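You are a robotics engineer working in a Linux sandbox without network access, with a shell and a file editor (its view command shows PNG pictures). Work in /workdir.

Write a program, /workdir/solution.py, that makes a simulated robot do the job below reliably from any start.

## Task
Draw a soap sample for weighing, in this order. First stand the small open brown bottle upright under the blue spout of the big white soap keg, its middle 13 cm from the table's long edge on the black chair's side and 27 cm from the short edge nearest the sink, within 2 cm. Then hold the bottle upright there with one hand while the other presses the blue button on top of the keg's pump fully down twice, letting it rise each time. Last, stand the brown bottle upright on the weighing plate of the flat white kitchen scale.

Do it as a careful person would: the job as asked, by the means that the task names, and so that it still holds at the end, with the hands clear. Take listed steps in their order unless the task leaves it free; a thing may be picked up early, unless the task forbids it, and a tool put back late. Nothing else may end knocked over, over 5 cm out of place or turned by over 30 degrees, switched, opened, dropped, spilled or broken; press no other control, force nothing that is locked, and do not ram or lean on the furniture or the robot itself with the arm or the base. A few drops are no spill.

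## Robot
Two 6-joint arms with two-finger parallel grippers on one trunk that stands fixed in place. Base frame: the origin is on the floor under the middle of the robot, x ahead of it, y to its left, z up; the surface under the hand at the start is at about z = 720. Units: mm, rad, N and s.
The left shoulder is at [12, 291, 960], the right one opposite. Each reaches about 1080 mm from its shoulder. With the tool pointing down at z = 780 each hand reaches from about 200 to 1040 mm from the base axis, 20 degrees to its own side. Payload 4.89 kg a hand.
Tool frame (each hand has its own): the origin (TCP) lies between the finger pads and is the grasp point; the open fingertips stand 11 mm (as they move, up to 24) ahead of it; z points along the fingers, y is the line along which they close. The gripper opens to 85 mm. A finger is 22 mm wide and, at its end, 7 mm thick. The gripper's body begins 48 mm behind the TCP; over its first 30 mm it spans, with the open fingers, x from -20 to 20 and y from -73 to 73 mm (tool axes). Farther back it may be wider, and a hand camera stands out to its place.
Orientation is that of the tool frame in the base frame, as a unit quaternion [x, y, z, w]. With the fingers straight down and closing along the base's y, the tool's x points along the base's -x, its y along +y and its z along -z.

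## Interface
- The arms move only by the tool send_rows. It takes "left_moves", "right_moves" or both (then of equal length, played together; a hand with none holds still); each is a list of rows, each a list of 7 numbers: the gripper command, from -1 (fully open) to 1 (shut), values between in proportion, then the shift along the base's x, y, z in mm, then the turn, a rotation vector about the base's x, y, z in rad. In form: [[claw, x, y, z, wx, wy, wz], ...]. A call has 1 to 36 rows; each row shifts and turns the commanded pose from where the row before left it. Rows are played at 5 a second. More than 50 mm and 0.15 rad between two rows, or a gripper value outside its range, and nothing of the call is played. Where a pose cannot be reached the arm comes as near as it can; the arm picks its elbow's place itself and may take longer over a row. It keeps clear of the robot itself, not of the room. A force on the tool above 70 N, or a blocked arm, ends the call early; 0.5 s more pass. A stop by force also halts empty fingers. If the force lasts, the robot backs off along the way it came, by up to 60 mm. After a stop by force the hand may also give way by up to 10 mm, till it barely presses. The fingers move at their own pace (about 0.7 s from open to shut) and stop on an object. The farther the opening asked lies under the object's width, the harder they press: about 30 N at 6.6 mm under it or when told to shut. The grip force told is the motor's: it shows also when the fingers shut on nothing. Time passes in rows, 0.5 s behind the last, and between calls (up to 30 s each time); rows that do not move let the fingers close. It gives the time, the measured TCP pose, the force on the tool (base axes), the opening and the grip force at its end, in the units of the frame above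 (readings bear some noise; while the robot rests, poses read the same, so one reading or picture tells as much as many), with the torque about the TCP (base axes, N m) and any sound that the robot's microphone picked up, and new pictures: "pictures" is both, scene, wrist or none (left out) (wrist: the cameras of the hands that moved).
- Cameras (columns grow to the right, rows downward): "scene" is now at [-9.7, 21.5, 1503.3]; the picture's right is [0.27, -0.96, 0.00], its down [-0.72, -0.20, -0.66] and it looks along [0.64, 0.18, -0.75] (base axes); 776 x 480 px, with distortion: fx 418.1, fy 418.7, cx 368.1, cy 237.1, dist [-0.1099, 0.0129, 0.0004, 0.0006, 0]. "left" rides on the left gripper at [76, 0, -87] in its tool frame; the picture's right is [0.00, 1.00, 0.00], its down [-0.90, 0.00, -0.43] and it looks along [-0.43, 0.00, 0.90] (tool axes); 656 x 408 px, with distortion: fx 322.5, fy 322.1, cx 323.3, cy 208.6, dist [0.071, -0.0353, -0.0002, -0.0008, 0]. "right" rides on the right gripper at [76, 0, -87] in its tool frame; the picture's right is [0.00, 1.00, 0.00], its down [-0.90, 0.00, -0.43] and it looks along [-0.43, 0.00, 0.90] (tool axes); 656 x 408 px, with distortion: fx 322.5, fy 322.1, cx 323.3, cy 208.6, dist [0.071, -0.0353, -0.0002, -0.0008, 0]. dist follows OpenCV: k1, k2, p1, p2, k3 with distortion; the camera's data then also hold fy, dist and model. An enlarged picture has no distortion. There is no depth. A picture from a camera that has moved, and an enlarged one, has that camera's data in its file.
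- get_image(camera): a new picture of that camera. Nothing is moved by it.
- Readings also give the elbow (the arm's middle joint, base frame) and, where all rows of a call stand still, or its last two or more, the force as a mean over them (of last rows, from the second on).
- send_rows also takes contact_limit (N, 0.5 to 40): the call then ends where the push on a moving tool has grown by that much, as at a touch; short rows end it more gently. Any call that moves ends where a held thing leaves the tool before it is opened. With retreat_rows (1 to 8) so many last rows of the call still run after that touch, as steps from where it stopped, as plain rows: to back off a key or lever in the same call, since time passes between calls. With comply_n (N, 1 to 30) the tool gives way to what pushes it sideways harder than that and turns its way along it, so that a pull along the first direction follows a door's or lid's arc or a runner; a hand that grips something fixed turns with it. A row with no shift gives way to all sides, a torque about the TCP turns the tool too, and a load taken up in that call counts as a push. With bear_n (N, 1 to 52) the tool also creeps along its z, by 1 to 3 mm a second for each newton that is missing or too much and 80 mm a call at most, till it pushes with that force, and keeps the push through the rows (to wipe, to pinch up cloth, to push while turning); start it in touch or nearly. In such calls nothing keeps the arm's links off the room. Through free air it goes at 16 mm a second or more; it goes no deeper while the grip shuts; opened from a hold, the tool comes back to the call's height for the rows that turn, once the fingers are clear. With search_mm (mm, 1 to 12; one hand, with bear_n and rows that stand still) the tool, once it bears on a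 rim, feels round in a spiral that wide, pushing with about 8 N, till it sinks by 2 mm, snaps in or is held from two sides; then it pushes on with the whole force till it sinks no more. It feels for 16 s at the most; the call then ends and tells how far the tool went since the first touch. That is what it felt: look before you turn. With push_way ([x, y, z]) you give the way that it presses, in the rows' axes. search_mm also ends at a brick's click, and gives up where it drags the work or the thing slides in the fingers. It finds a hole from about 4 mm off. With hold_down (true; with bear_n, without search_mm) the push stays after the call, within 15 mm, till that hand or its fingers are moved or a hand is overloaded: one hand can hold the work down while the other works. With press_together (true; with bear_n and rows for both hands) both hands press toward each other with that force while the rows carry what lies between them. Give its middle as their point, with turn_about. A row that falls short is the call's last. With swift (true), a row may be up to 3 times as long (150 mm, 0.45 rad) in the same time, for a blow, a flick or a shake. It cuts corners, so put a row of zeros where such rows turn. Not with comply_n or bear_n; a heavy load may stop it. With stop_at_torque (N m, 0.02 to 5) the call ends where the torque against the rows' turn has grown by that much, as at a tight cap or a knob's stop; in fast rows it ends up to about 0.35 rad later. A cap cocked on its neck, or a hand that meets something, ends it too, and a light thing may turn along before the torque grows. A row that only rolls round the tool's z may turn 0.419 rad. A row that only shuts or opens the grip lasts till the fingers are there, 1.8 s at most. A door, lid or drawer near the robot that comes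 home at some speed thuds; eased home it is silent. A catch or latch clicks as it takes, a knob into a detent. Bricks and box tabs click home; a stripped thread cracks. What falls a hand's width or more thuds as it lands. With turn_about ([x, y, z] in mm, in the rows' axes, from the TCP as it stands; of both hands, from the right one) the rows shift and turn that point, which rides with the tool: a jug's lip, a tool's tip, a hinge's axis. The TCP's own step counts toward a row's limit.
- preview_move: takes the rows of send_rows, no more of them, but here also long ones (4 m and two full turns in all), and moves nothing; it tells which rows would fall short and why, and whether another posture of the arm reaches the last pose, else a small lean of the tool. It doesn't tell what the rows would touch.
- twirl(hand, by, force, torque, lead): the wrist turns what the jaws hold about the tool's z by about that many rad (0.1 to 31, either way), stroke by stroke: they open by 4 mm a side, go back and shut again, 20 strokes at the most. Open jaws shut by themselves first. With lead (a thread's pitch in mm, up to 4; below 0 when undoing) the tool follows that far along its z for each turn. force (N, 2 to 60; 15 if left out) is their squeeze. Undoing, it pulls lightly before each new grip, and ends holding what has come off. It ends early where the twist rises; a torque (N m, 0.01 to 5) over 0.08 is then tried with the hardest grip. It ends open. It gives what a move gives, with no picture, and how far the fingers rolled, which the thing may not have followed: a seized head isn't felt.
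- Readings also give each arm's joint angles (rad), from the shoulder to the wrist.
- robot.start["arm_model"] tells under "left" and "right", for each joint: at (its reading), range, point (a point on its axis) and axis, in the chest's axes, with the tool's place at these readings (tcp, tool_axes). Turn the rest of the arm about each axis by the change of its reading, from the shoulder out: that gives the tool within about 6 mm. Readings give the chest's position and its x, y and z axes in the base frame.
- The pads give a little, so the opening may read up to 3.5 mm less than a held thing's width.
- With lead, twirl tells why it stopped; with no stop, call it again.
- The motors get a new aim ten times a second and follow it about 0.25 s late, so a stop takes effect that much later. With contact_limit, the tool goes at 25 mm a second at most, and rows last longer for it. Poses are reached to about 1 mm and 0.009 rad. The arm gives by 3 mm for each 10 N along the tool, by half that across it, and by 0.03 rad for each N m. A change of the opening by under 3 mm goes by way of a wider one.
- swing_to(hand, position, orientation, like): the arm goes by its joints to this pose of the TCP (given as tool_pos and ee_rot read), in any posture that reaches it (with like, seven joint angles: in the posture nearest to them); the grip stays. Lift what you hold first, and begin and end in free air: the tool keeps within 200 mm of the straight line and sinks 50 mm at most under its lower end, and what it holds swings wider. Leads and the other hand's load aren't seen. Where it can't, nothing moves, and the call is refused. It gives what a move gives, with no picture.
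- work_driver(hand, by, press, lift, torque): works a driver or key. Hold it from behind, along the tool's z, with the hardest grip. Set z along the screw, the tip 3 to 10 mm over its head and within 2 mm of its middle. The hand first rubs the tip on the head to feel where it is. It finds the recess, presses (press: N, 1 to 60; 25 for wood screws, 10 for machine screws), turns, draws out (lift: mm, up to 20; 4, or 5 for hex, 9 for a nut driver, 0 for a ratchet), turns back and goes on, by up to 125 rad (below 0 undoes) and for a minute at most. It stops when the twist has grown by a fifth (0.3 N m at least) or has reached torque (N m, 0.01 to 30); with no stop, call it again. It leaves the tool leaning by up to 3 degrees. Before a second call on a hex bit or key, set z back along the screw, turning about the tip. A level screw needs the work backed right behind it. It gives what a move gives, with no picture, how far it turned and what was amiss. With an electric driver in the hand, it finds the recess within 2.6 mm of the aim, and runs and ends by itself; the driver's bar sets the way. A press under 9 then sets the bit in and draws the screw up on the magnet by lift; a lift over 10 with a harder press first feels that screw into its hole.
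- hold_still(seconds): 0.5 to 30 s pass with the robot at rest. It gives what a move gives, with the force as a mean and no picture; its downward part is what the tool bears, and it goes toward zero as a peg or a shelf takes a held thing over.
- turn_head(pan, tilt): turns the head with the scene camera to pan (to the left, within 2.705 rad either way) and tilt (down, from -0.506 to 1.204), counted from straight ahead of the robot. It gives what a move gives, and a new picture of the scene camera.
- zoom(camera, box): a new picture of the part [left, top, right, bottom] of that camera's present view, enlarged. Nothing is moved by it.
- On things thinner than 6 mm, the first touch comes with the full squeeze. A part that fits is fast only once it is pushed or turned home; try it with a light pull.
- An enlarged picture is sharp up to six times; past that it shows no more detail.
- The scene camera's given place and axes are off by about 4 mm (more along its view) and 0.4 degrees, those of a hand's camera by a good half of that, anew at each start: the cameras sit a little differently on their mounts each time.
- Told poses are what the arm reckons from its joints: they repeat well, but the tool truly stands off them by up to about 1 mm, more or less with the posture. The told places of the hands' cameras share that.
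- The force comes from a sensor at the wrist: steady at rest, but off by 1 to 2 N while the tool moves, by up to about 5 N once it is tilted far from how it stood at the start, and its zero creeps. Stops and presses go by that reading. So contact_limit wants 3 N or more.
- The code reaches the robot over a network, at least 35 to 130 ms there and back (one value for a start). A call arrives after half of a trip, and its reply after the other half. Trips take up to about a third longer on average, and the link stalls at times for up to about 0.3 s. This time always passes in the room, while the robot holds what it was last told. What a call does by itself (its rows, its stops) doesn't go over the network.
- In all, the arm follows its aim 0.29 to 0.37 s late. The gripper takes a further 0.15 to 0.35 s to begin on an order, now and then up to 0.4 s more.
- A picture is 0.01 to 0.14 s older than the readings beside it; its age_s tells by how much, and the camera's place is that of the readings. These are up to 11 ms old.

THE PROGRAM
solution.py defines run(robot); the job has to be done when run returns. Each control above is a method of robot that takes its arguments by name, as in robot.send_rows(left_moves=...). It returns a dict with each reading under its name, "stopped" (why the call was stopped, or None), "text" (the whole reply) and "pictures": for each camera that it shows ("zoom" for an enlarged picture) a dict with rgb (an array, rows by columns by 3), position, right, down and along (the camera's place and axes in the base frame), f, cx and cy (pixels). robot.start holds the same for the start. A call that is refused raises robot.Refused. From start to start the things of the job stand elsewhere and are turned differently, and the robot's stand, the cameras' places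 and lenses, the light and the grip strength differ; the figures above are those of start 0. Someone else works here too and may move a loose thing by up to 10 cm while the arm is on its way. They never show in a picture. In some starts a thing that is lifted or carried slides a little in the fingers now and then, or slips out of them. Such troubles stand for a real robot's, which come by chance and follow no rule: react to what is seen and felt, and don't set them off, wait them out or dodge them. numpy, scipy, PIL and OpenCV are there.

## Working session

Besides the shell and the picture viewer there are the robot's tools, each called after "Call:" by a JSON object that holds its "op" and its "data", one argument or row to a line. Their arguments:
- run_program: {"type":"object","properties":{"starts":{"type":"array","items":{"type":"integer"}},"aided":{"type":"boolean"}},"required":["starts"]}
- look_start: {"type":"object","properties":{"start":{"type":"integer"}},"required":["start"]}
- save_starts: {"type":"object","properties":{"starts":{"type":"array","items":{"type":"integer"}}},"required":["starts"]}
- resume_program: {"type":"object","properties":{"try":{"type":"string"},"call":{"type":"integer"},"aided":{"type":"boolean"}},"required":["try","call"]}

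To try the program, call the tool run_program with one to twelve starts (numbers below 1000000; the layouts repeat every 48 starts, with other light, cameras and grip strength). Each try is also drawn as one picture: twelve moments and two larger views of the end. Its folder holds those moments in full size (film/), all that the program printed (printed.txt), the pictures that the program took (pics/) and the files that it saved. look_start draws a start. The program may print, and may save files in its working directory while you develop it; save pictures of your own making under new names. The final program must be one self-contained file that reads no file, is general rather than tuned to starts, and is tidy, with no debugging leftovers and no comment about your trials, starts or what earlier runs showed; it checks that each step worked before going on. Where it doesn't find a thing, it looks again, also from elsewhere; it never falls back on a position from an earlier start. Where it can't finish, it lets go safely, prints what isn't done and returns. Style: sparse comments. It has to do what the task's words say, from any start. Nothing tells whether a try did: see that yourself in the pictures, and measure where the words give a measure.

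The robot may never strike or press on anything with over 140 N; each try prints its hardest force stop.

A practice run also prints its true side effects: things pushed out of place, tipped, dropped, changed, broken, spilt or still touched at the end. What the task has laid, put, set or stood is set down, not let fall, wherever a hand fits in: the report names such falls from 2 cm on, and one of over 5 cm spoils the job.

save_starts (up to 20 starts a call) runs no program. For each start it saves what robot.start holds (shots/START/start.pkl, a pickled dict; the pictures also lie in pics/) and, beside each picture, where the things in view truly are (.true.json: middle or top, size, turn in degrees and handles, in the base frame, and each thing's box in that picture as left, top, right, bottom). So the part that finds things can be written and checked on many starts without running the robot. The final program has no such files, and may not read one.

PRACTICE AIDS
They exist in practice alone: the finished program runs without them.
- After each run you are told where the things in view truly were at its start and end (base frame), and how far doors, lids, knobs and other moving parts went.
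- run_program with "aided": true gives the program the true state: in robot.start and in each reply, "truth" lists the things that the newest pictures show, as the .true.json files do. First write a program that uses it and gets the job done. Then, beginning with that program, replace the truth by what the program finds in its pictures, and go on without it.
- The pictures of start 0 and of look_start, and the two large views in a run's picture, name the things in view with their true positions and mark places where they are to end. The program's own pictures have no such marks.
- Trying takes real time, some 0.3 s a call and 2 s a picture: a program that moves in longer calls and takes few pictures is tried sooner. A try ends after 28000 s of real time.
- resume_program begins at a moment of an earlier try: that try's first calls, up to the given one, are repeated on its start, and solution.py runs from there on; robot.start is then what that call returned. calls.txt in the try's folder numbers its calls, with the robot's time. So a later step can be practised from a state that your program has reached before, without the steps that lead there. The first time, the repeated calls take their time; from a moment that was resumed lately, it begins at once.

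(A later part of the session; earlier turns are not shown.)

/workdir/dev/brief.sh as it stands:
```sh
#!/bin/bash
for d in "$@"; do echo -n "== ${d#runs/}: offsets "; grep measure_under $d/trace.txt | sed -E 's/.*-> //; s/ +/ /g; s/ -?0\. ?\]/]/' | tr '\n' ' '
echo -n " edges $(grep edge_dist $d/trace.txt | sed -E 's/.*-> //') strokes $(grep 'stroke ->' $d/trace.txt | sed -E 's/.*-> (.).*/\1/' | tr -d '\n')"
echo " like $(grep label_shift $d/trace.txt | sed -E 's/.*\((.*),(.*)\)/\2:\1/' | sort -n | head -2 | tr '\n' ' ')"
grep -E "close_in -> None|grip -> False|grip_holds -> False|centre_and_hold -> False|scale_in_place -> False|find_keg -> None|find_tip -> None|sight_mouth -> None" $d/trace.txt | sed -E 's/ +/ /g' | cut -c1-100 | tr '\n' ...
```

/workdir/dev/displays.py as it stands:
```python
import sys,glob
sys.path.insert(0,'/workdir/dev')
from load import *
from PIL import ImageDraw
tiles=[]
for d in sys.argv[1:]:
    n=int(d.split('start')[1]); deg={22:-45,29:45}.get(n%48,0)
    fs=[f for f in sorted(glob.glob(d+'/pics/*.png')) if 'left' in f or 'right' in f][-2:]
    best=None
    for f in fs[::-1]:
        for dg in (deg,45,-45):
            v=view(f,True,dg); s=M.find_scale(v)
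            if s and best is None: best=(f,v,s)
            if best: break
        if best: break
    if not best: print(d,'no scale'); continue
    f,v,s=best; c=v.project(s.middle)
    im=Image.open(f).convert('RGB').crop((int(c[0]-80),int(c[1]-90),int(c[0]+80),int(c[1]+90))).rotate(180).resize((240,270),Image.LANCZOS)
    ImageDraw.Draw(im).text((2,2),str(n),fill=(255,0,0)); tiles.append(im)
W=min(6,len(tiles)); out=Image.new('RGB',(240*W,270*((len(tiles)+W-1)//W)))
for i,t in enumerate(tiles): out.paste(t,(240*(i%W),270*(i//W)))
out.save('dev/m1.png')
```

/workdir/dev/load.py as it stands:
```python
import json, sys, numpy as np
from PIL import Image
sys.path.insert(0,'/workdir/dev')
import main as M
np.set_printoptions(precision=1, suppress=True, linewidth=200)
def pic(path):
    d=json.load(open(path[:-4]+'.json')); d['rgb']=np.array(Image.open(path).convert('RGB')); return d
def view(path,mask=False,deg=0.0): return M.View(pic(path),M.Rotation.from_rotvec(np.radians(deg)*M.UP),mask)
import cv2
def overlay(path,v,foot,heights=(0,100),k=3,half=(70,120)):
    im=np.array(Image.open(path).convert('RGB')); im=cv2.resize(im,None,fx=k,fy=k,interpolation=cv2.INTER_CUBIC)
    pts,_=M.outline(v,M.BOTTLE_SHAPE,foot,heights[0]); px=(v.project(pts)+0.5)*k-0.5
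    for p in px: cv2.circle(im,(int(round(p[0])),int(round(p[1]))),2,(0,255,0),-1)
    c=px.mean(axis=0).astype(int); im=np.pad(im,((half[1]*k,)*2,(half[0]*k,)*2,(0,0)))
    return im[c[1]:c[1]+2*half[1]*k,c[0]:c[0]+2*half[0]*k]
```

Call:
{"op": "run_program", "data": {
  "starts": [38,86,134,182]
}}

```text
start 38: the program ran to its end; ended at 288 s after 197 calls; force stops 0; side effects: none; picture: runs/040_start38/film.png
truly, at the start (base frame, mm): brown bottle middle [714.0, -189.0, 770.0], turned -9.0 degrees; filling spot top [870.0, -10.0, 720.0], turned -180.0 degrees; soap pump middle [870.0, -160.0, 1040.0], slid to -0.0 (shut 0.0, open 40.0); kitchen scale pan top [673.0, 240.0, 738.0], turned -90.0 degrees
truly, at the end (base frame, mm): brown bottle middle [671.0, 239.0, 788.0], turned -16.0 degrees; filling spot top [870.0, -10.0, 720.0], turned -180.0 degrees; soap pump middle [870.0, -160.0, 1040.0], slid to -0.0 (shut 0.0, open 40.0); kitchen scale pan top [673.0, 240.0, 738.0], turned -90.0 degrees; bottle cap middle [655.0, -200.0, 817.0], turned -180.0 degrees; bottle cap middle [580.0, -130.0, 817.0], turned -180.0 degrees; kitchen scale tare button middle [569.0, 185.0, 739.0], slid to -0.0 (shut 0.0, open 2.0); bottle cap middle [580.0, -210.0, 817.0], turned -180.0 degrees; soap keg middle [870.0, -127.0, 855.0], turned 180.0 degrees; kitchen scale middle [655.0, 240.0, 729.0], turned -90.0 degrees; small bottle middle [562.0, 410.0, 772.0], turned 60.0 degrees; small bottle middle [642.0, 413.0, 772.0], turned 100.0 degrees; small soap bottle middle [655.0, -200.0, 772.0], turned -180.0 degrees
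truly, parts that move: soap pump slides from 0 (shut) to 40 (open) mm: -0 at the start, -0 to 40 on the way, -0 at the end; kitchen scale tare button slides from 0 (shut) to 2 (open) mm: -0 at the start, -0 to -0 on the way, -0 at the end
The sample is drawn and stands on the scale.

start 86: the program ran to its end; ended at 245 s after 176 calls; force stops 0; side effects: none; picture: runs/040_start86/film.png
truly, at the start (base frame, mm): brown bottle middle [714.0, -189.0, 770.0], turned -9.0 degrees; filling spot top [870.0, -10.0, 720.0], turned 180.0 degrees; soap pump middle [870.0, -160.0, 1040.0], slid to -0.0 (shut 0.0, open 40.0); kitchen scale pan top [673.0, 240.0, 738.0], turned -90.0 degrees
truly, at the end (base frame, mm): brown bottle middle [672.0, 239.0, 788.0], turned 18.0 degrees; filling spot top [870.0, -10.0, 720.0], turned 180.0 degrees; soap pump middle [870.0, -160.0, 1040.0], slid to -0.0 (shut 0.0, open 40.0); kitchen scale pan top [673.0, 240.0, 738.0], turned -90.0 degrees; bottle cap middle [655.0, -200.0, 817.0], turned 180.0 degrees; bottle cap middle [580.0, -130.0, 817.0], turned 180.0 degrees; kitchen scale tare button middle [569.0, 185.0, 739.0], slid to -0.0 (shut 0.0, open 2.0); bottle cap middle [580.0, -210.0, 817.0], turned 180.0 degrees; kitchen scale middle [655.0, 240.0, 729.0], turned -90.0 degrees; soap keg middle [870.0, -127.0, 855.0], turned 180.0 degrees; small bottle middle [563.0, 410.0, 772.0], turned 60.0 degrees; small bottle middle [642.0, 413.0, 772.0], turned 100.0 degrees; small soap bottle middle [655.0, -200.0, 772.0], turned 180.0 degrees
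truly, parts that move: soap pump slides from 0 (shut) to 40 (open) mm: -0 at the start, -0 to 40 on the way, -0 at the end; kitchen scale tare button slides from 0 (shut) to 2 (open) mm: -0 at the start, -0 to -0 on the way, -0 at the end
The sample is drawn and stands on the scale.

start 134: the program ran to its end; ended at 217 s after 160 calls; force stops 0; side effects: none; picture: runs/040_start134/film.png
truly, at the start (base frame, mm): brown bottle middle [714.0, -189.0, 770.0], turned -9.0 degrees; filling spot top [870.0, -10.0, 720.0], turned -180.0 degrees; soap pump middle [870.0, -160.0, 1040.0], slid to -0.0 (shut 0.0, open 40.0); kitchen scale pan top [673.0, 240.0, 738.0], turned -90.0 degrees
truly, at the end (base frame, mm): brown bottle middle [675.0, 236.0, 788.0], turned 12.0 degrees; filling spot top [870.0, -10.0, 720.0], turned -180.0 degrees; soap pump middle [870.0, -160.0, 1040.0], slid to -0.0 (shut 0.0, open 40.0); kitchen scale pan top [673.0, 240.0, 738.0], turned -90.0 degrees; bottle cap middle [655.0, -200.0, 817.0], turned -180.0 degrees; bottle cap middle [580.0, -130.0, 817.0], turned -180.0 degrees; kitchen scale tare button middle [569.0, 185.0, 739.0], slid to -0.0 (shut 0.0, open 2.0); bottle cap middle [580.0, -210.0, 817.0], turned -180.0 degrees; soap keg middle [870.0, -127.0, 855.0], turned -180.0 degrees; kitchen scale middle [655.0, 240.0, 729.0], turned -90.0 degrees; small bottle middle [562.0, 410.0, 772.0], turned 60.0 degrees; small bottle middle [642.0, 413.0, 772.0], turned 100.0 degrees; small soap bottle middle [655.0, -200.0, 772.0], turned -180.0 degrees
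truly, parts that move: soap pump slides from 0 (shut) to 40 (open) mm: -0 at the start, -0 to 40 on the way, -0 at the end; kitchen scale tare button slides from 0 (shut) to 2 (open) mm: -0 at the start, -0 to -0 on the way, -0 at the end
The sample is drawn and stands on the scale.

start 182: the program ran to its end; ended at 221 s after 159 calls; force stops 0; side effects: none; picture: runs/040_start182/film.png
truly, at the start (base frame, mm): brown bottle middle [714.0, -189.0, 770.0], turned -9.0 degrees; filling spot top [870.0, -10.0, 720.0], turned 180.0 degrees; soap pump middle [870.0, -160.0, 1040.0], slid to -0.0 (shut 0.0, open 40.0); kitchen scale pan top [673.0, 240.0, 738.0], turned -90.0 degrees
truly, at the end (base frame, mm): brown bottle middle [674.0, 238.0, 788.0], turned 9.0 degrees; filling spot top [870.0, -10.0, 720.0], turned 180.0 degrees; soap pump middle [870.0, -160.0, 1040.0], slid to -0.0 (shut 0.0, open 40.0); kitchen scale pan top [673.0, 240.0, 738.0], turned -90.0 degrees; bottle cap middle [655.0, -200.0, 817.0], turned 180.0 degrees; bottle cap middle [580.0, -130.0, 817.0], turned 180.0 degrees; kitchen scale tare button middle [569.0, 185.0, 739.0], slid to -0.0 (shut 0.0, open 2.0); bottle cap middle [580.0, -210.0, 817.0], turned 180.0 degrees; soap keg middle [870.0, -127.0, 855.0], turned 180.0 degrees; kitchen scale middle [655.0, 240.0, 729.0], turned -90.0 degrees; small bottle middle [563.0, 410.0, 772.0], turned 60.0 degrees; small bottle middle [642.0, 413.0, 772.0], turned 100.0 degrees; small soap bottle middle [655.0, -200.0, 772.0], turned 180.0 degrees
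truly, parts that move: soap pump slides from 0 (shut) to 40 (open) mm: -0 at the start, -0 to 40 on the way, -0 at the end; kitchen scale tare button slides from 0 (shut) to 2 (open) mm: -0 at the start, -0 to -0 on the way, -0 at the end
The sample is drawn and stands on the scale.
```

```bash
cd /workdir; bash dev/brief.sh runs/040_start*; grep -vE "find_bottle|spot_bottle" runs/040_start38/trace.txt | sed -n 18,75p | cut -c1-170; python3 dev/displays.py runs/040_start* runs/039_start{39,87,135}
```

```text
== 040_start134: offsets [-1.1 -3.4] [-0.5 -0.1]  edges [130. 270.] strokes TT like 0.87:0.00 0.88:0.00 
== 040_start182: offsets [ 4.7 -0.1] [ 0.1 -0.3]  edges [126. 270.] strokes TT like 0.89:0.00 0.89:0.00 
== 040_start38: offsets [-5.6 -2.] [ 0.8 -0.3]  edges [130. 266.] strokes TT like 0.34:2.14 0.41:6.96 
     198.3 grip_holds -> False;230.3 grip_holds -> False;
== 040_start86: offsets [-3. -1.8] [ 0.5 0.3]  edges [128. 268.] strokes TT like 0.50:16.63 0.76:0.30 
     183.7 grip_holds -> False;
13.0    grip_azimuth -> -0.26
18.3    play -> True R[ 434.  -374.1 1250. ] w85.3 g0.0 F[0.5, 0.4, 0.1] 
22.1     play -> True L[ 687.6 -175.   991.9] w74.3 g0.1 F[0.0, 0.3, 0.6] 
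22.1    close_in -> [ 715.8 -181.1  720. ]
24.2     play -> True L[ 689.1 -175.1  910.9] w74.3 g0.0 F[0.2, -0.1, 0.7] 
24.2    close_in -> [ 714.9 -180.6  720. ]
28.3     play -> True L[ 702.5 -177.9  842.4] w74.3 g0.1 F[0.5, -0.5, 0.7] 
28.3    close_in -> [ 714.8 -180.1  720. ]
32.2     play -> True L[ 714.8 -180.   783.3] w74.3 g0.1 F[0.2, 0.1, 0.8] 
34.4     play -> True L[ 714.8 -180.   783.5] w39.7 g39.7 F[0.1, 0.3, 0.7] 
34.4    grip -> True
34.4   pick_up -> None
34.4   route -> (([ 714.8 -180.7  737. ],-0.26),([ 726.8 -142.6  737. ],-0.26),([ 726.8 -106.9  737. ],-0.55),([736.1 -70.8 737. ],-0.79),([763.9 -35.7 737. ],-0.79),([78
34.4   grip_azimuth -> -1.44
34.4   grip_azimuth -> -1.05
34.4   grip_azimuth -> -0.92
36.4     play -> True L[ 714.6 -180.2  801.3] w39.7 g39.8 F[0.6, -0.2, 0.1] 
36.4      label_shift -> (0.00,0.87)
36.4     grip_holds -> True
36.4    carry_leg -> True
38.4     play -> True L[ 726.2 -143.   800.5] w39.7 g39.5 F[0.0, -0.2, -0.1] 
38.4      label_shift -> (0.00,0.87)
38.4     grip_holds -> True
38.4    carry_leg -> True
40.4     play -> True L[ 726.6 -106.3  801.5] w39.7 g39.8 F[0.0, -0.2, -0.2] 
40.4      label_shift -> (0.00,0.86)
40.4     grip_holds -> True
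40.4    carry_leg -> True
40.4   carry -> True
44.0    play -> False L[ 726.9 -106.5  783.6] w39.7 g39.4 F[0.2, -0.4, 1.2] stopped in row 14 (left hand): the force on the tool changed by as much as was asked; the 
44.0   set_down -> None keg([ 870.2 -151.3 1046. ],[868.2  -1.3 855. ]) scale([652.5 247.5 738. ],0.02) foot[ 727.2 -106.7  720. ]
45.8    play -> True L[ 726.9 -106.4  783.6] w74.3 g0.1 F[0.4, 0.0, 0.6] 
48.2    play -> True L[703.  -92.6 911. ] w74.3 g0.0 F[0.7, -0.7, -0.2] 
48.2   let_go -> None
49.8    play -> True L[704.  -91.8 990.7] w74.3 g0.1 F[0.3, -0.4, -0.1] 
49.8   withdraw -> None
53.0     play -> True R[ 699.6 -112.9 1199.5] w85.3 g0.1 F[-0.1, 0.1, 0.2] L[ 579.9  197.1 1140.2] w74.3 g0.1 F[0.1, -0.4, -0.4] 
54.4     play -> True R[ 699.8 -114.2 1200.7] w85.3 g0.0 F[0.0, 0.5, -0.3] L[ 580.9  198.3 1140.1] w74.3 g0.0 F[-0.3, -0.4, 0.3] 
54.4    look_down -> (V[ 625 -114 1287],V[ 505  198 1226])
54.4    find_scale -> ([652.5 247.5 738. ],0.02)
54.4   survey -> (V[ 625 -114 1287],V[ 505  198 1226]) keg([ 870.2 -151.3 1046. ],[868.2  -1.3 855. ]) scale([652.5 247.5 738. ],0.02) foot[ 725.6 -111.8  720. ]
54.4    grip_azimuth -> -0.79
54.4    grip_azimuth -> -0.92
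59.3     play -> True L[659.7 -46.  938.2] w74.3 g0.1 F[1.2, -0.3, -0.4] 
59.3    close_in -> [ 729.4 -111.1  720. ]
61.6     play -> True L[661.5 -46.2 858.9] w74.3 g0.1 F[1.3, -0.6, -0.4] 
61.6    close_in -> [ 727.6 -110.   720. ]
66.1     play -> True L[697.3 -78.6 808.7] w74.3 g0.0 F[1.2, -0.6, -0.1] 
66.1    close_in -> [ 730.4 -112.1  720. ]
70.4     play -> True L[ 727.6 -110.9  765.5] w74.3 g0.2 F[1.5, -0.6, -0.5] 
72.4     play -> True L[ 727.6 -110.8  765.5] w38.9 g38.5 F[1.6, -0.3, -0.2] 
72.4    grip -> True
72.4   pick_up -> None
72.4   route -> (([ 729.  -111.4  737. ],-0.79),([744. -77. 737.],-0.79),([769.  -47.5 737. ],-0.79),([797.  -22.1 737. ],-0.79),([831.6  -5.2 737. ],-0.79),([868.2  -1.3
74.1     play -> True L[ 727.5 -111.2  783.2] w38.9 g38.6 F[1.7, -0.8, -1.1] 
74.1      label_shift -> (0.00,0.97)
74.1     grip_holds -> True
74.1    carry_leg -> True
```

View /workdir/runs/040_start38/film.png

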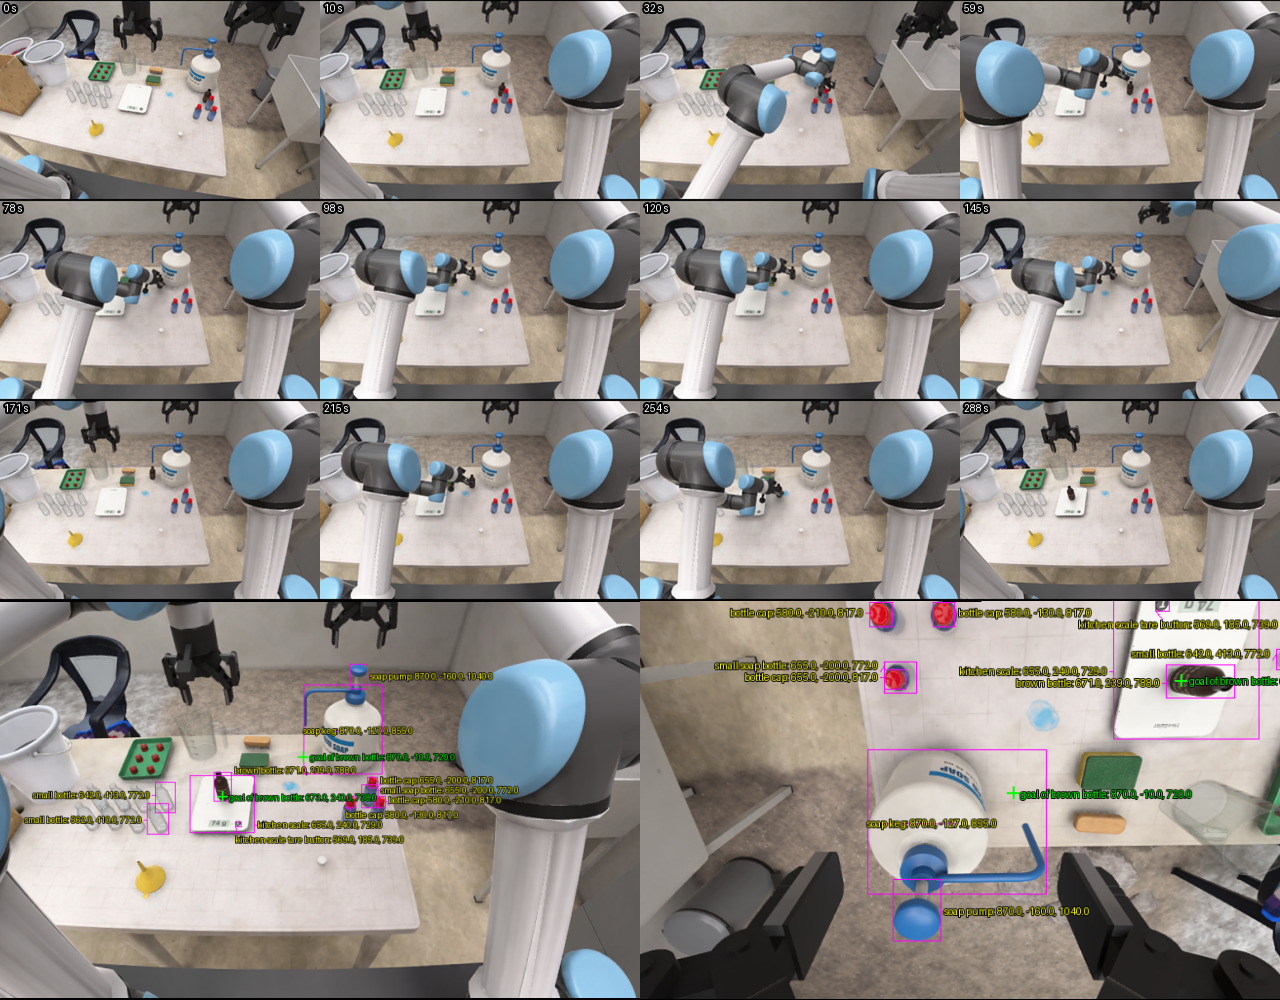

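View /workdir/dev/m1.png

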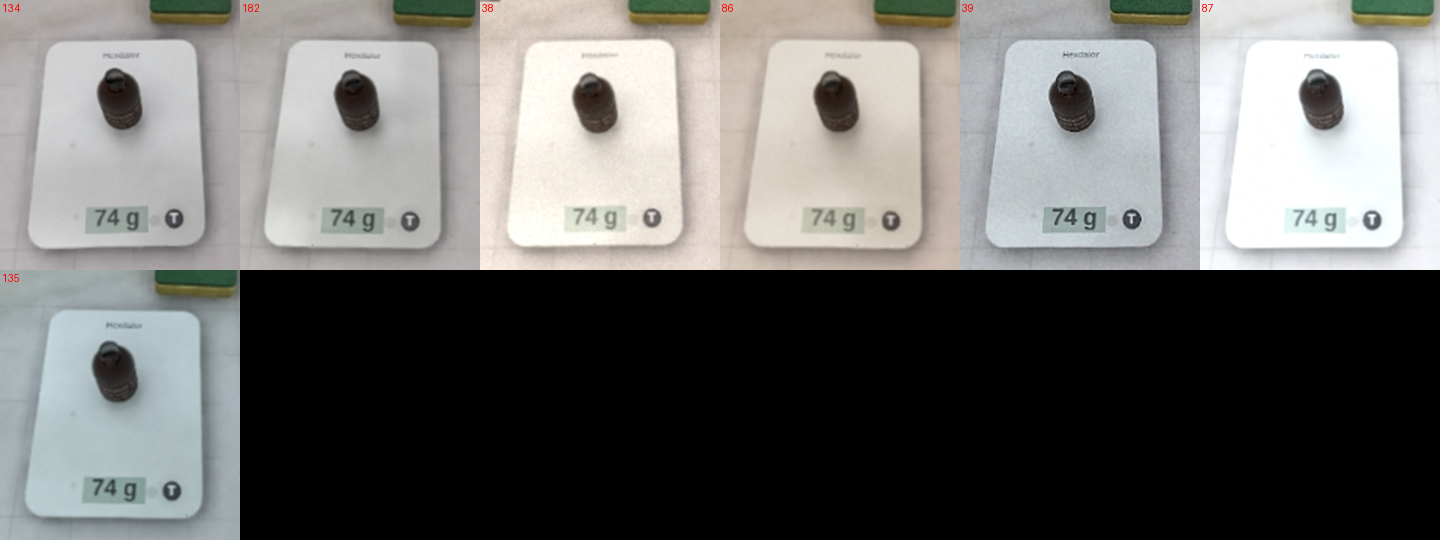

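Call:
{"op": "run_program", "data": {
  "starts": [502,503,504,505,506,507,508,509,510,511,512,513]
}}

```text
start 502: the program ran to its end; ended at 476 s after 277 calls; force stops 0; side effects: none; picture: runs/041_start502/film.png
truly, at the start (base frame, mm): brown bottle middle [508.0, -346.0, 770.0], turned -29.0 degrees; filling spot top [608.0, -622.0, 720.0], turned 135.0 degrees; soap pump middle [502.0, -728.0, 1040.0], slid to -0.0 (shut 0.0, open 40.0); kitchen scale pan top [646.0, -306.0, 738.0], turned -135.0 degrees
truly, at the end (base frame, mm): brown bottle middle [646.0, -306.0, 788.0], turned -115.0 degrees; filling spot top [608.0, -622.0, 720.0], turned 135.0 degrees; soap pump middle [515.0, -741.0, 1040.0], slid to -0.0 (shut 0.0, open 40.0); kitchen scale pan top [646.0, -306.0, 738.0], turned -135.0 degrees; kitchen scale tare button middle [533.0, -272.0, 739.0], slid to -0.0 (shut 0.0, open 2.0); kitchen scale middle [633.0, -293.0, 729.0], turned -135.0 degrees; small bottle middle [688.0, -107.0, 772.0], turned 15.0 degrees; small bottle middle [746.0, -162.0, 772.0], turned 55.0 degrees
truly, parts that move: soap pump slides from 0 (shut) to 40 (open) mm: -0 at the start, -0 to 40 on the way, -0 at the end; kitchen scale tare button slides from 0 (shut) to 2 (open) mm: -0 at the start, -0 to -0 on the way, -0 at the end
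The sample is drawn and stands on the scale.

start 503: the program ran to its end; ended at 190 s after 147 calls; force stops 0; side effects: none; picture: runs/041_start503/film.png
truly, at the start (base frame, mm): brown bottle middle [457.0, -162.0, 770.0], turned -113.0 degrees; filling spot top [820.0, -10.0, 720.0], turned -180.0 degrees; soap pump middle [820.0, -160.0, 1040.0], slid to -0.0 (shut 0.0, open 40.0); kitchen scale pan top [623.0, 240.0, 738.0], turned -90.0 degrees
truly, at the end (base frame, mm): brown bottle middle [623.0, 239.0, 788.0], turned -114.0 degrees; filling spot top [820.0, -10.0, 720.0], turned -180.0 degrees; soap pump middle [820.0, -160.0, 1040.0], slid to -0.0 (shut 0.0, open 40.0); kitchen scale pan top [623.0, 240.0, 738.0], turned -90.0 degrees; bottle cap middle [605.0, -200.0, 817.0], turned -180.0 degrees; bottle cap middle [530.0, -130.0, 817.0], turned -180.0 degrees; kitchen scale tare button middle [519.0, 185.0, 739.0], slid to -0.0 (shut 0.0, open 2.0); bottle cap middle [530.0, -210.0, 817.0], turned -180.0 degrees; soap keg middle [820.0, -127.0, 855.0], turned 180.0 degrees; kitchen scale middle [605.0, 240.0, 729.0], turned -90.0 degrees; small bottle middle [512.0, 410.0, 772.0], turned 60.0 degrees; small bottle middle [592.0, 413.0, 772.0], turned 100.0 degrees; small soap bottle middle [605.0, -200.0, 772.0], turned -180.0 degrees
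truly, parts that move: soap pump slides from 0 (shut) to 40 (open) mm: -0 at the start, -0 to 40 on the way, -0 at the end; kitchen scale tare button slides from 0 (shut) to 2 (open) mm: -0 at the start, -0 to -0 on the way, -0 at the end
The sample is drawn and stands on the scale.

start 504: the program ran to its end; ended at 171 s after 135 calls; force stops 0; side effects: none; picture: runs/041_start504/film.png
truly, at the start (base frame, mm): brown bottle middle [668.0, -76.0, 770.0], turned -74.0 degrees; filling spot top [820.0, -10.0, 720.0], turned -180.0 degrees; soap pump middle [820.0, -160.0, 1040.0], slid to -0.0 (shut 0.0, open 40.0); kitchen scale pan top [623.0, 240.0, 738.0], turned -90.0 degrees
truly, at the end (base frame, mm): brown bottle middle [621.0, 237.0, 788.0], turned -45.0 degrees; filling spot top [820.0, -10.0, 720.0], turned -180.0 degrees; soap pump middle [820.0, -160.0, 1040.0], slid to -0.0 (shut 0.0, open 40.0); kitchen scale pan top [623.0, 240.0, 738.0], turned -90.0 degrees; bottle cap middle [605.0, -200.0, 817.0], turned -180.0 degrees; kitchen scale tare button middle [519.0, 185.0, 739.0], slid to -0.0 (shut 0.0, open 2.0); bottle cap middle [530.0, -130.0, 817.0], turned -180.0 degrees; bottle cap middle [530.0, -210.0, 817.0], turned -180.0 degrees; soap keg middle [820.0, -127.0, 855.0], turned -180.0 degrees; kitchen scale middle [605.0, 240.0, 729.0], turned -90.0 degrees; small bottle middle [512.0, 410.0, 772.0], turned 60.0 degrees; small bottle middle [592.0, 413.0, 772.0], turned 100.0 degrees; small soap bottle middle [605.0, -200.0, 772.0], turned -180.0 degrees
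truly, parts that move: soap pump slides from 0 (shut) to 40 (open) mm: -0 at the start, -0 to 40 on the way, -0 at the end; kitchen scale tare button slides from 0 (shut) to 2 (open) mm: -0 at the start, -0 to -0 on the way, -0 at the end
The sample is drawn and stands on the scale.

start 505: the program ran to its end; ended at 164 s after 127 calls; force stops 0; side effects: none; picture: runs/041_start505/film.png
truly, at the start (base frame, mm): brown bottle middle [623.0, 103.0, 770.0], turned 17.0 degrees; filling spot top [870.0, -10.0, 720.0], turned 180.0 degrees; soap pump middle [870.0, -160.0, 1040.0], slid to -0.0 (shut 0.0, open 40.0); kitchen scale pan top [673.0, 240.0, 738.0], turned -90.0 degrees; bottle cap middle [580.0, -130.0, 817.0], turned 180.0 degrees; bottle cap middle [580.0, -210.0, 817.0], turned 180.0 degrees; bottle cap middle [655.0, -200.0, 817.0], turned 180.0 degrees
truly, at the end (base frame, mm): brown bottle middle [670.0, 237.0, 788.0], turned 35.0 degrees; filling spot top [870.0, -10.0, 720.0], turned 180.0 degrees; soap pump middle [870.0, -160.0, 1040.0], slid to -0.0 (shut 0.0, open 40.0); kitchen scale pan top [673.0, 240.0, 738.0], turned -90.0 degrees; bottle cap middle [655.0, -200.0, 817.0], turned 180.0 degrees; bottle cap middle [580.0, -130.0, 817.0], turned 180.0 degrees; kitchen scale tare button middle [569.0, 185.0, 739.0], slid to -0.0 (shut 0.0, open 2.0); bottle cap middle [580.0, -210.0, 817.0], turned 180.0 degrees; soap keg middle [870.0, -127.0, 855.0], turned 180.0 degrees; kitchen scale middle [655.0, 240.0, 729.0], turned -90.0 degrees; small bottle middle [563.0, 410.0, 772.0], turned 60.0 degrees; small bottle middle [642.0, 413.0, 772.0], turned 100.0 degrees; small soap bottle middle [655.0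, -200.0, 772.0], turned 180.0 degrees
truly, parts that move: soap pump slides from 0 (shut) to 40 (open) mm: -0 at the start, -0 to 40 on the way, -0 at the end; kitchen scale tare button slides from 0 (shut) to 2 (open) mm: -0 at the start, -0 to -0 on the way, -0 at the end
The sample is drawn and stands on the scale.

start 506: the program ran to its end; ended at 181 s after 139 calls; force stops 0; side effects: none; picture: runs/041_start506/film.png
truly, at the start (base frame, mm): brown bottle middle [631.0, 95.0, 770.0], turned 153.0 degrees; filling spot top [870.0, 40.0, 720.0], turned 180.0 degrees; soap pump middle [870.0, -110.0, 1040.0], slid to -0.0 (shut 0.0, open 40.0); kitchen scale pan top [673.0, 290.0, 738.0], turned -90.0 degrees
truly, at the end (base frame, mm): brown bottle middle [671.0, 289.0, 788.0], turned 171.0 degrees; filling spot top [870.0, 40.0, 720.0], turned 180.0 degrees; soap pump middle [870.0, -110.0, 1040.0], slid to -0.0 (shut 0.0, open 40.0); kitchen scale pan top [673.0, 290.0, 738.0], turned -90.0 degrees; bottle cap middle [655.0, -150.0, 817.0], turned 180.0 degrees; bottle cap middle [580.0, -80.0, 817.0], turned 180.0 degrees; kitchen scale tare button middle [569.0, 235.0, 739.0], slid to -0.0 (shut 0.0, open 2.0); bottle cap middle [580.0, -160.0, 817.0], turned 180.0 degrees; soap keg middle [870.0, -77.0, 855.0], turned 180.0 degrees; kitchen scale middle [655.0, 290.0, 729.0], turned -90.0 degrees; small bottle middle [563.0, 460.0, 772.0], turned 60.0 degrees; small bottle middle [642.0, 463.0, 772.0], turned 100.0 degrees; small soap bottle middle [655.0, -150.0, 772.0], turned 180.0 degrees
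truly, parts that move: soap pump slides from 0 (shut) to 40 (open) mm: -0 at the start, -0 to 40 on the way, -0 at the end; kitchen scale tare button slides from 0 (shut) to 2 (open) mm: -0 at the start, -0 to -0 on the way, -0 at the end
The sample is drawn and stands on the scale.

start 507: the program ran to its end; ended at 188 s after 136 calls; force stops 0; side effects: none; picture: runs/041_start507/film.png
truly, at the start (base frame, mm): brown bottle middle [684.0, -113.0, 770.0], turned -135.0 degrees; filling spot top [820.0, -60.0, 720.0], turned 180.0 degrees; soap pump middle [820.0, -210.0, 1040.0], slid to -0.0 (shut 0.0, open 40.0); kitchen scale pan top [623.0, 190.0, 738.0], turned -90.0 degrees
truly, at the end (base frame, mm): brown bottle middle [620.0, 186.0, 788.0], turned -114.0 degrees; filling spot top [820.0, -60.0, 720.0], turned 180.0 degrees; soap pump middle [820.0, -210.0, 1040.0], slid to -0.0 (shut 0.0, open 40.0); kitchen scale pan top [623.0, 190.0, 738.0], turned -90.0 degrees; bottle cap middle [605.0, -250.0, 817.0], turned 180.0 degrees; bottle cap middle [530.0, -180.0, 817.0], turned 180.0 degrees; kitchen scale tare button middle [519.0, 135.0, 739.0], slid to -0.0 (shut 0.0, open 2.0); bottle cap middle [530.0, -260.0, 817.0], turned 180.0 degrees; soap keg middle [820.0, -177.0, 855.0], turned 180.0 degrees; kitchen scale middle [605.0, 190.0, 729.0], turned -90.0 degrees; small bottle middle [513.0, 360.0, 772.0], turned 60.0 degrees; small bottle middle [592.0, 363.0, 772.0], turned 100.0 degrees; small soap bottle middle [605.0, -250.0, 772.0], turned 180.0 degrees
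truly, parts that move: soap pump slides from 0 (shut) to 40 (open) mm: -0 at the start, -0 to 40 on the way, -0 at the end; kitchen scale tare button slides from 0 (shut) to 2 (open) mm: -0 at the start, -0 to -0 on the way, -0 at the end
The sample is drawn and stands on the scale.

start 508: the program ran to its end; ended at 189 s after 155 calls; force stops 0; side effects: none; picture: runs/041_start508/film.png
truly, at the start (base frame, mm): brown bottle middle [445.0, 56.0, 770.0], turned 108.0 degrees; filling spot top [820.0, -60.0, 720.0], turned 180.0 degrees; soap pump middle [820.0, -210.0, 1040.0], slid to -0.0 (shut 0.0, open 40.0); kitchen scale pan top [623.0, 190.0, 738.0], turned -90.0 degrees; bottle cap middle [530.0, -260.0, 817.0], turned 180.0 degrees; bottle cap middle [530.0, -180.0, 817.0], turned 180.0 degrees; bottle cap middle [605.0, -250.0, 817.0], turned 180.0 degrees
truly, at the end (base frame, mm): brown bottle middle [622.0, 189.0, 788.0], turned 143.0 degrees; filling spot top [820.0, -60.0, 720.0], turned 180.0 degrees; soap pump middle [820.0, -210.0, 1040.0], slid to -0.0 (shut 0.0, open 40.0); kitchen scale pan top [623.0, 190.0, 738.0], turned -90.0 degrees; bottle cap middle [605.0, -250.0, 817.0], turned 180.0 degrees; bottle cap middle [530.0, -180.0, 817.0], turned 180.0 degrees; kitchen scale tare button middle [519.0, 135.0, 739.0], slid to -0.0 (shut 0.0, open 2.0); bottle cap middle [530.0, -260.0, 817.0], turned 180.0 degrees; soap keg middle [820.0, -177.0, 855.0], turned 180.0 degrees; kitchen scale middle [605.0, 190.0, 729.0], turned -90.0 degrees; small bottle middle [513.0, 360.0, 772.0], turned 60.0 degrees; small bottle middle [592.0, 363.0, 772.0], turned 100.0 degrees; small soap bottle middle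 [605.0, -250.0, 772.0], turned 180.0 degrees
truly, parts that move: soap pump slides from 0 (shut) to 40 (open) mm: -0 at the start, -0 to 40 on the way, -0 at the end; kitchen scale tare button slides from 0 (shut) to 2 (open) mm: -0 at the start, -0 to -0 on the way, -0 at the end
The sample is drawn and stands on the scale.

start 509: the program ran to its end; ended at 478 s after 276 calls; force stops 0; side effects: none; picture: runs/041_start509/film.png
truly, at the start (base frame, mm): brown bottle middle [502.0, 450.0, 770.0], turned -14.0 degrees; filling spot top [658.0, 643.0, 720.0], turned -135.0 degrees; soap pump middle [764.0, 537.0, 1040.0], slid to -0.0 (shut 0.0, open 40.0); kitchen scale pan top [342.0, 681.0, 738.0], turned -45.0 degrees
truly, at the end (base frame, mm): brown bottle middle [339.0, 677.0, 788.0], turned 3.0 degrees; soap pump middle [770.0, 545.0, 1040.0], slid to -0.0 (shut 0.0, open 40.0); kitchen scale tare button middle [307.0, 569.0, 739.0], slid to -0.0 (shut 0.0, open 2.0); kitchen scale middle [329.0, 668.0, 729.0], turned -45.0 degrees; small bottle middle [143.0, 723.0, 772.0], turned 105.0 degrees; small bottle middle [197.0, 781.0, 772.0], turned 145.0 degrees
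truly, parts that move: soap pump slides from 0 (shut) to 40 (open) mm: -0 at the start, -0 to 40 on the way, -0 at the end; kitchen scale tare button slides from 0 (shut) to 2 (open) mm: -0 at the start, -0 to -0 on the way, -0 at the end
The sample is drawn and stands on the scale.

start 510: the program ran to its end; ended at 171 s after 133 calls; force stops 0; side effects: none; picture: runs/041_start510/film.png
truly, at the start (base frame, mm): brown bottle middle [736.0, -87.0, 770.0], turned 90.0 degrees; filling spot top [870.0, -10.0, 720.0], turned 180.0 degrees; soap pump middle [870.0, -160.0, 1040.0], slid to -0.0 (shut 0.0, open 40.0); kitchen scale pan top [673.0, 240.0, 738.0], turned -90.0 degrees
truly, at the end (base frame, mm): brown bottle middle [669.0, 239.0, 788.0], turned 116.0 degrees; filling spot top [870.0, -10.0, 720.0], turned 180.0 degrees; soap pump middle [870.0, -160.0, 1040.0], slid to -0.0 (shut 0.0, open 40.0); kitchen scale pan top [673.0, 240.0, 738.0], turned -90.0 degrees; bottle cap middle [655.0, -200.0, 817.0], turned 180.0 degrees; bottle cap middle [580.0, -130.0, 817.0], turned 180.0 degrees; kitchen scale tare button middle [569.0, 185.0, 739.0], slid to -0.0 (shut 0.0, open 2.0); bottle cap middle [580.0, -210.0, 817.0], turned 180.0 degrees; soap keg middle [870.0, -127.0, 855.0], turned 180.0 degrees; kitchen scale middle [655.0, 240.0, 729.0], turned -90.0 degrees; small bottle middle [563.0, 410.0, 772.0], turned 60.0 degrees; small bottle middle [642.0, 413.0, 772.0], turned 100.0 degrees; small soap bottle middle [655.0, -200.0, 772.0], turned 180.0 degrees
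truly, parts that move: soap pump slides from 0 (shut) to 40 (open) mm: -0 at the start, -0 to 40 on the way, -0 at the end; kitchen scale tare button slides from 0 (shut) to 2 (open) mm: -0 at the start, -0 to -0 on the way, -0 at the end
The sample is drawn and stands on the scale.

start 511: the program ran to its end; ended at 152 s after 116 calls; force stops 0; side effects: none; picture: runs/041_start511/film.png
truly, at the start (base frame, mm): brown bottle middle [881.0, 42.0, 770.0], turned 147.0 degrees; filling spot top [920.0, -10.0, 720.0], turned 180.0 degrees; soap pump middle [920.0, -160.0, 1040.0], slid to -0.0 (shut 0.0, open 40.0); kitchen scale pan top [723.0, 240.0, 738.0], turned -90.0 degrees
truly, at the end (base frame, mm): brown bottle middle [724.0, 240.0, 788.0], turned 160.0 degrees; filling spot top [920.0, -10.0, 720.0], turned 180.0 degrees; soap pump middle [920.0, -160.0, 1040.0], slid to -0.0 (shut 0.0, open 40.0); kitchen scale pan top [723.0, 240.0, 738.0], turned -90.0 degrees; bottle cap middle [705.0, -200.0, 817.0], turned 180.0 degrees; bottle cap middle [630.0, -130.0, 817.0], turned 180.0 degrees; kitchen scale tare button middle [619.0, 185.0, 739.0], slid to -0.0 (shut 0.0, open 2.0); bottle cap middle [630.0, -210.0, 817.0], turned 180.0 degrees; soap keg middle [920.0, -127.0, 855.0], turned 180.0 degrees; kitchen scale middle [705.0, 240.0, 729.0], turned -90.0 degrees; small bottle middle [613.0, 410.0, 772.0], turned 60.0 degrees; small bottle middle [692.0, 413.0, 772.0], turned 100.0 degrees; small soap bottle middle [705.0, -200.0, 772.0], turned 180.0 degrees
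truly, parts that move: soap pump slides from 0 (shut) to 40 (open) mm: -0 at the start, -0 to 40 on the way, -0 at the end; kitchen scale tare button slides from 0 (shut) to 2 (open) mm: -0 at the start, -0 to -0 on the way, -0 at the end
The sample is drawn and stands on the scale.

start 512: the program ran to its end; ended at 201 s after 155 calls; force stops 0; side effects: none; picture: runs/041_start512/film.png
truly, at the start (base frame, mm): brown bottle middle [445.0, 115.0, 770.0], turned 122.0 degrees; filling spot top [820.0, -10.0, 720.0], turned -180.0 degrees; soap pump middle [820.0, -160.0, 1040.0], slid to -0.0 (shut 0.0, open 40.0); kitchen scale pan top [623.0, 240.0, 738.0], turned -90.0 degrees
truly, at the end (base frame, mm): brown bottle middle [624.0, 238.0, 788.0], turned 168.0 degrees; filling spot top [820.0, -10.0, 720.0], turned -180.0 degrees; soap pump middle [820.0, -160.0, 1040.0], slid to -0.0 (shut 0.0, open 40.0); kitchen scale pan top [623.0, 240.0, 738.0], turned -90.0 degrees; bottle cap middle [605.0, -200.0, 817.0], turned -180.0 degrees; bottle cap middle [530.0, -130.0, 817.0], turned -180.0 degrees; kitchen scale tare button middle [519.0, 185.0, 739.0], slid to -0.0 (shut 0.0, open 2.0); bottle cap middle [530.0, -210.0, 817.0], turned -180.0 degrees; soap keg middle [820.0, -127.0, 855.0], turned -180.0 degrees; kitchen scale middle [605.0, 240.0, 729.0], turned -90.0 degrees; small bottle middle [512.0, 410.0, 772.0], turned 60.0 degrees; small bottle middle [592.0, 413.0, 772.0], turned 100.0 degrees; small soap bottle middle [605.0, -200.0, 772.0], turned -180.0 degrees
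truly, parts that move: soap pump slides from 0 (shut) to 40 (open) mm: -0 at the start, -0 to 40 on the way, -0 at the end; kitchen scale tare button slides from 0 (shut) to 2 (open) mm: -0 at the start, -0 to -0 on the way, -0 at the end
The sample is drawn and stands on the scale.

start 513: the program ran to its end; ended at 206 s after 154 calls; force stops 0; side effects: none; picture: runs/041_start513/film.png
truly, at the start (base frame, mm): brown bottle middle [752.0, 67.0, 770.0], turned -142.0 degrees; filling spot top [870.0, -10.0, 720.0], turned 180.0 degrees; soap pump middle [870.0, -160.0, 1040.0], slid to -0.0 (shut 0.0, open 40.0); kitchen scale pan top [673.0, 240.0, 738.0], turned -90.0 degrees
truly, at the end (base frame, mm): brown bottle middle [670.0, 238.0, 788.0], turned -104.0 degrees; filling spot top [870.0, -10.0, 720.0], turned 180.0 degrees; soap pump middle [870.0, -160.0, 1040.0], slid to -0.0 (shut 0.0, open 40.0); kitchen scale pan top [673.0, 240.0, 738.0], turned -90.0 degrees; bottle cap middle [655.0, -200.0, 817.0], turned 180.0 degrees; bottle cap middle [580.0, -130.0, 817.0], turned 180.0 degrees; kitchen scale tare button middle [569.0, 185.0, 739.0], slid to -0.0 (shut 0.0, open 2.0); bottle cap middle [580.0, -210.0, 817.0], turned 180.0 degrees; soap keg middle [870.0, -127.0, 855.0], turned 180.0 degrees; kitchen scale middle [655.0, 240.0, 729.0], turned -90.0 degrees; small bottle middle [563.0, 410.0, 772.0], turned 60.0 degrees; small bottle middle [642.0, 413.0, 772.0], turned 100.0 degrees; small soap bottle middle [655.0, -200.0, 772.0], turned 180.0 degrees
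truly, parts that move: soap pump slides from 0 (shut) to 40 (open) mm: -0 at the start, -0 to 40 on the way, -0 at the end; kitchen scale tare button slides from 0 (shut) to 2 (open) mm: -0 at the start, -0 to -0 on the way, -0 at the end
The sample is drawn and stands on the scale.
```

```bash
cd /workdir; bash dev/brief.sh runs/041_start*; python3 dev/displays.py runs/041_start*; grep -E "refine_keg|slide_keg|move_keg|present_keg|return_keg" runs/041_start502/trace.txt | cut -c1-130
```

```text
== 041_start502: offsets [ 1.1 4.] [-2.4 -0.8] [-2.5 -0.8] [-0.1 0.1]  edges [124. 268.] strokes TT like 0.88:0.00 0.89:0.00 
     4.7 find_keg -> None;229.4 sight_mouth -> None;256.4 sight_mouth -> None;265.9 sight_mouth -> None;
== 041_start503: offsets [ 5. -6.8] [ 0.6 -0.3]  edges [128. 268.] strokes TT like 0.93:0.00 0.93:0.00 
== 041_start504: offsets [ 4.8 -0.8] [ 0. -0.4]  edges [122. 270.] strokes TT like 0.95:0.00 0.95:0.00 
== 041_start505: offsets [-1. 0.3]  edges [124. 276.] strokes TT like 0.94:0.00 0.94:0.00 
== 041_start506: offsets [-2.3 3.] [ 0.3 0.4]  edges [124. 270.] strokes TT like 0.96:0.00 0.96:0.00 
== 041_start507: offsets [-0.5 2.8] [ 0.1 -0.8]  edges [124. 268.] strokes TT like 0.93:3.04 0.94:3.04 
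== 041_start508: offsets [-1.4 1.7] [ 1.3 0.6]  edges [128. 268.] strokes TT like 0.96:0.00 0.97:0.00 
== 041_start509: offsets [-5.5 2.7] [-2.8 -2.5] [-2.9 -2.3] [ 4.2 -3.3] [ 0.1 0.5]  edges [124. 266.] strokes TT like 0.95:0.00 0.95:0.00 
     208.1 sight_mouth -> None;234.6 sight_mouth -> None;261.7 sight_mouth -> None;272.1 sight_mouth -> None;
== 041_start510: offsets [-0.5 2.5] [ 0.7 0.2]  edges [122. 270.] strokes TT like 0.95:0.00 0.95:0.00 
== 041_start511: offsets [-0.4 0.1]  edges [126. 268.] strokes TT like 0.96:0.00 0.96:0.00 
== 041_start512: offsets [ 0.2 -2.8] [ 0.4 0.1]  edges [130. 268.] strokes TT like 0.95:0.00 0.95:0.00 
== 041_start513: offsets [ 4. -4.4] [ 0.1 1.3]  edges [118. 266.] strokes TT like 0.51:17.32 0.92:1.54 
     34.7 grip_holds -> False;
10.5  refine_keg -> None keg([ 870.9 -164.7 1046. ],[872.8 -14.7 855. ]) scale([662.5 237.5 738. ],0.00) footNone
87.5     refine_keg -> None keg([ 870.6 -164.5 1046. ],[872.5 -14.5 855. ]) scale([657.5 237.5 738. ],-0.02) foot[873.5 -15.  720.
132.5     slide_keg -> None
141.9     refine_keg -> None keg([ 723.2   17.6 1046. ],[873.    9.8 855. ]) scale([657.5 237.5 738. ],-0.02) foot[873.5 -15.  720
166.9     slide_keg -> None
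176.3     refine_keg -> None keg([ 730.5   31.4 1046. ],[878.   4. 855.]) scale([657.5 237.5 738. ],-0.02) foot[873.5 -15.  720. ]
197.2     slide_keg -> None
206.6     refine_keg -> None keg([ 726.3   15.4 1046. ],[874.4  -8.1 855. ]) scale([657.5 237.5 738. ],-0.02) foot[873.5 -15.  720
206.6    move_keg -> None
220.7   present_keg -> None
327.6    refine_keg -> None keg([ 726.3   15.2 1046. ],[874.4  -8.3 855. ]) scale([657.5 237.5 738. ],-0.02) foot[875.7 -14.2 720.
373.2    slide_keg -> None
381.6    refine_keg -> None keg([ 871.3 -169.8 1046. ],[902.5 -23.1 855. ]) scale([657.5 237.5 738. ],-0.02) foot[875.7 -14.2 720.
406.9    slide_keg -> None
415.3    refine_keg -> None keg([ 889.3 -164.3 1046. ],[879.4 -14.6 855. ]) scale([657.5 237.5 738. ],-0.02) foot[875.7 -14.2 720.
415.3   move_keg -> None
415.3  return_keg -> None
470.2  return_keg -> None
```

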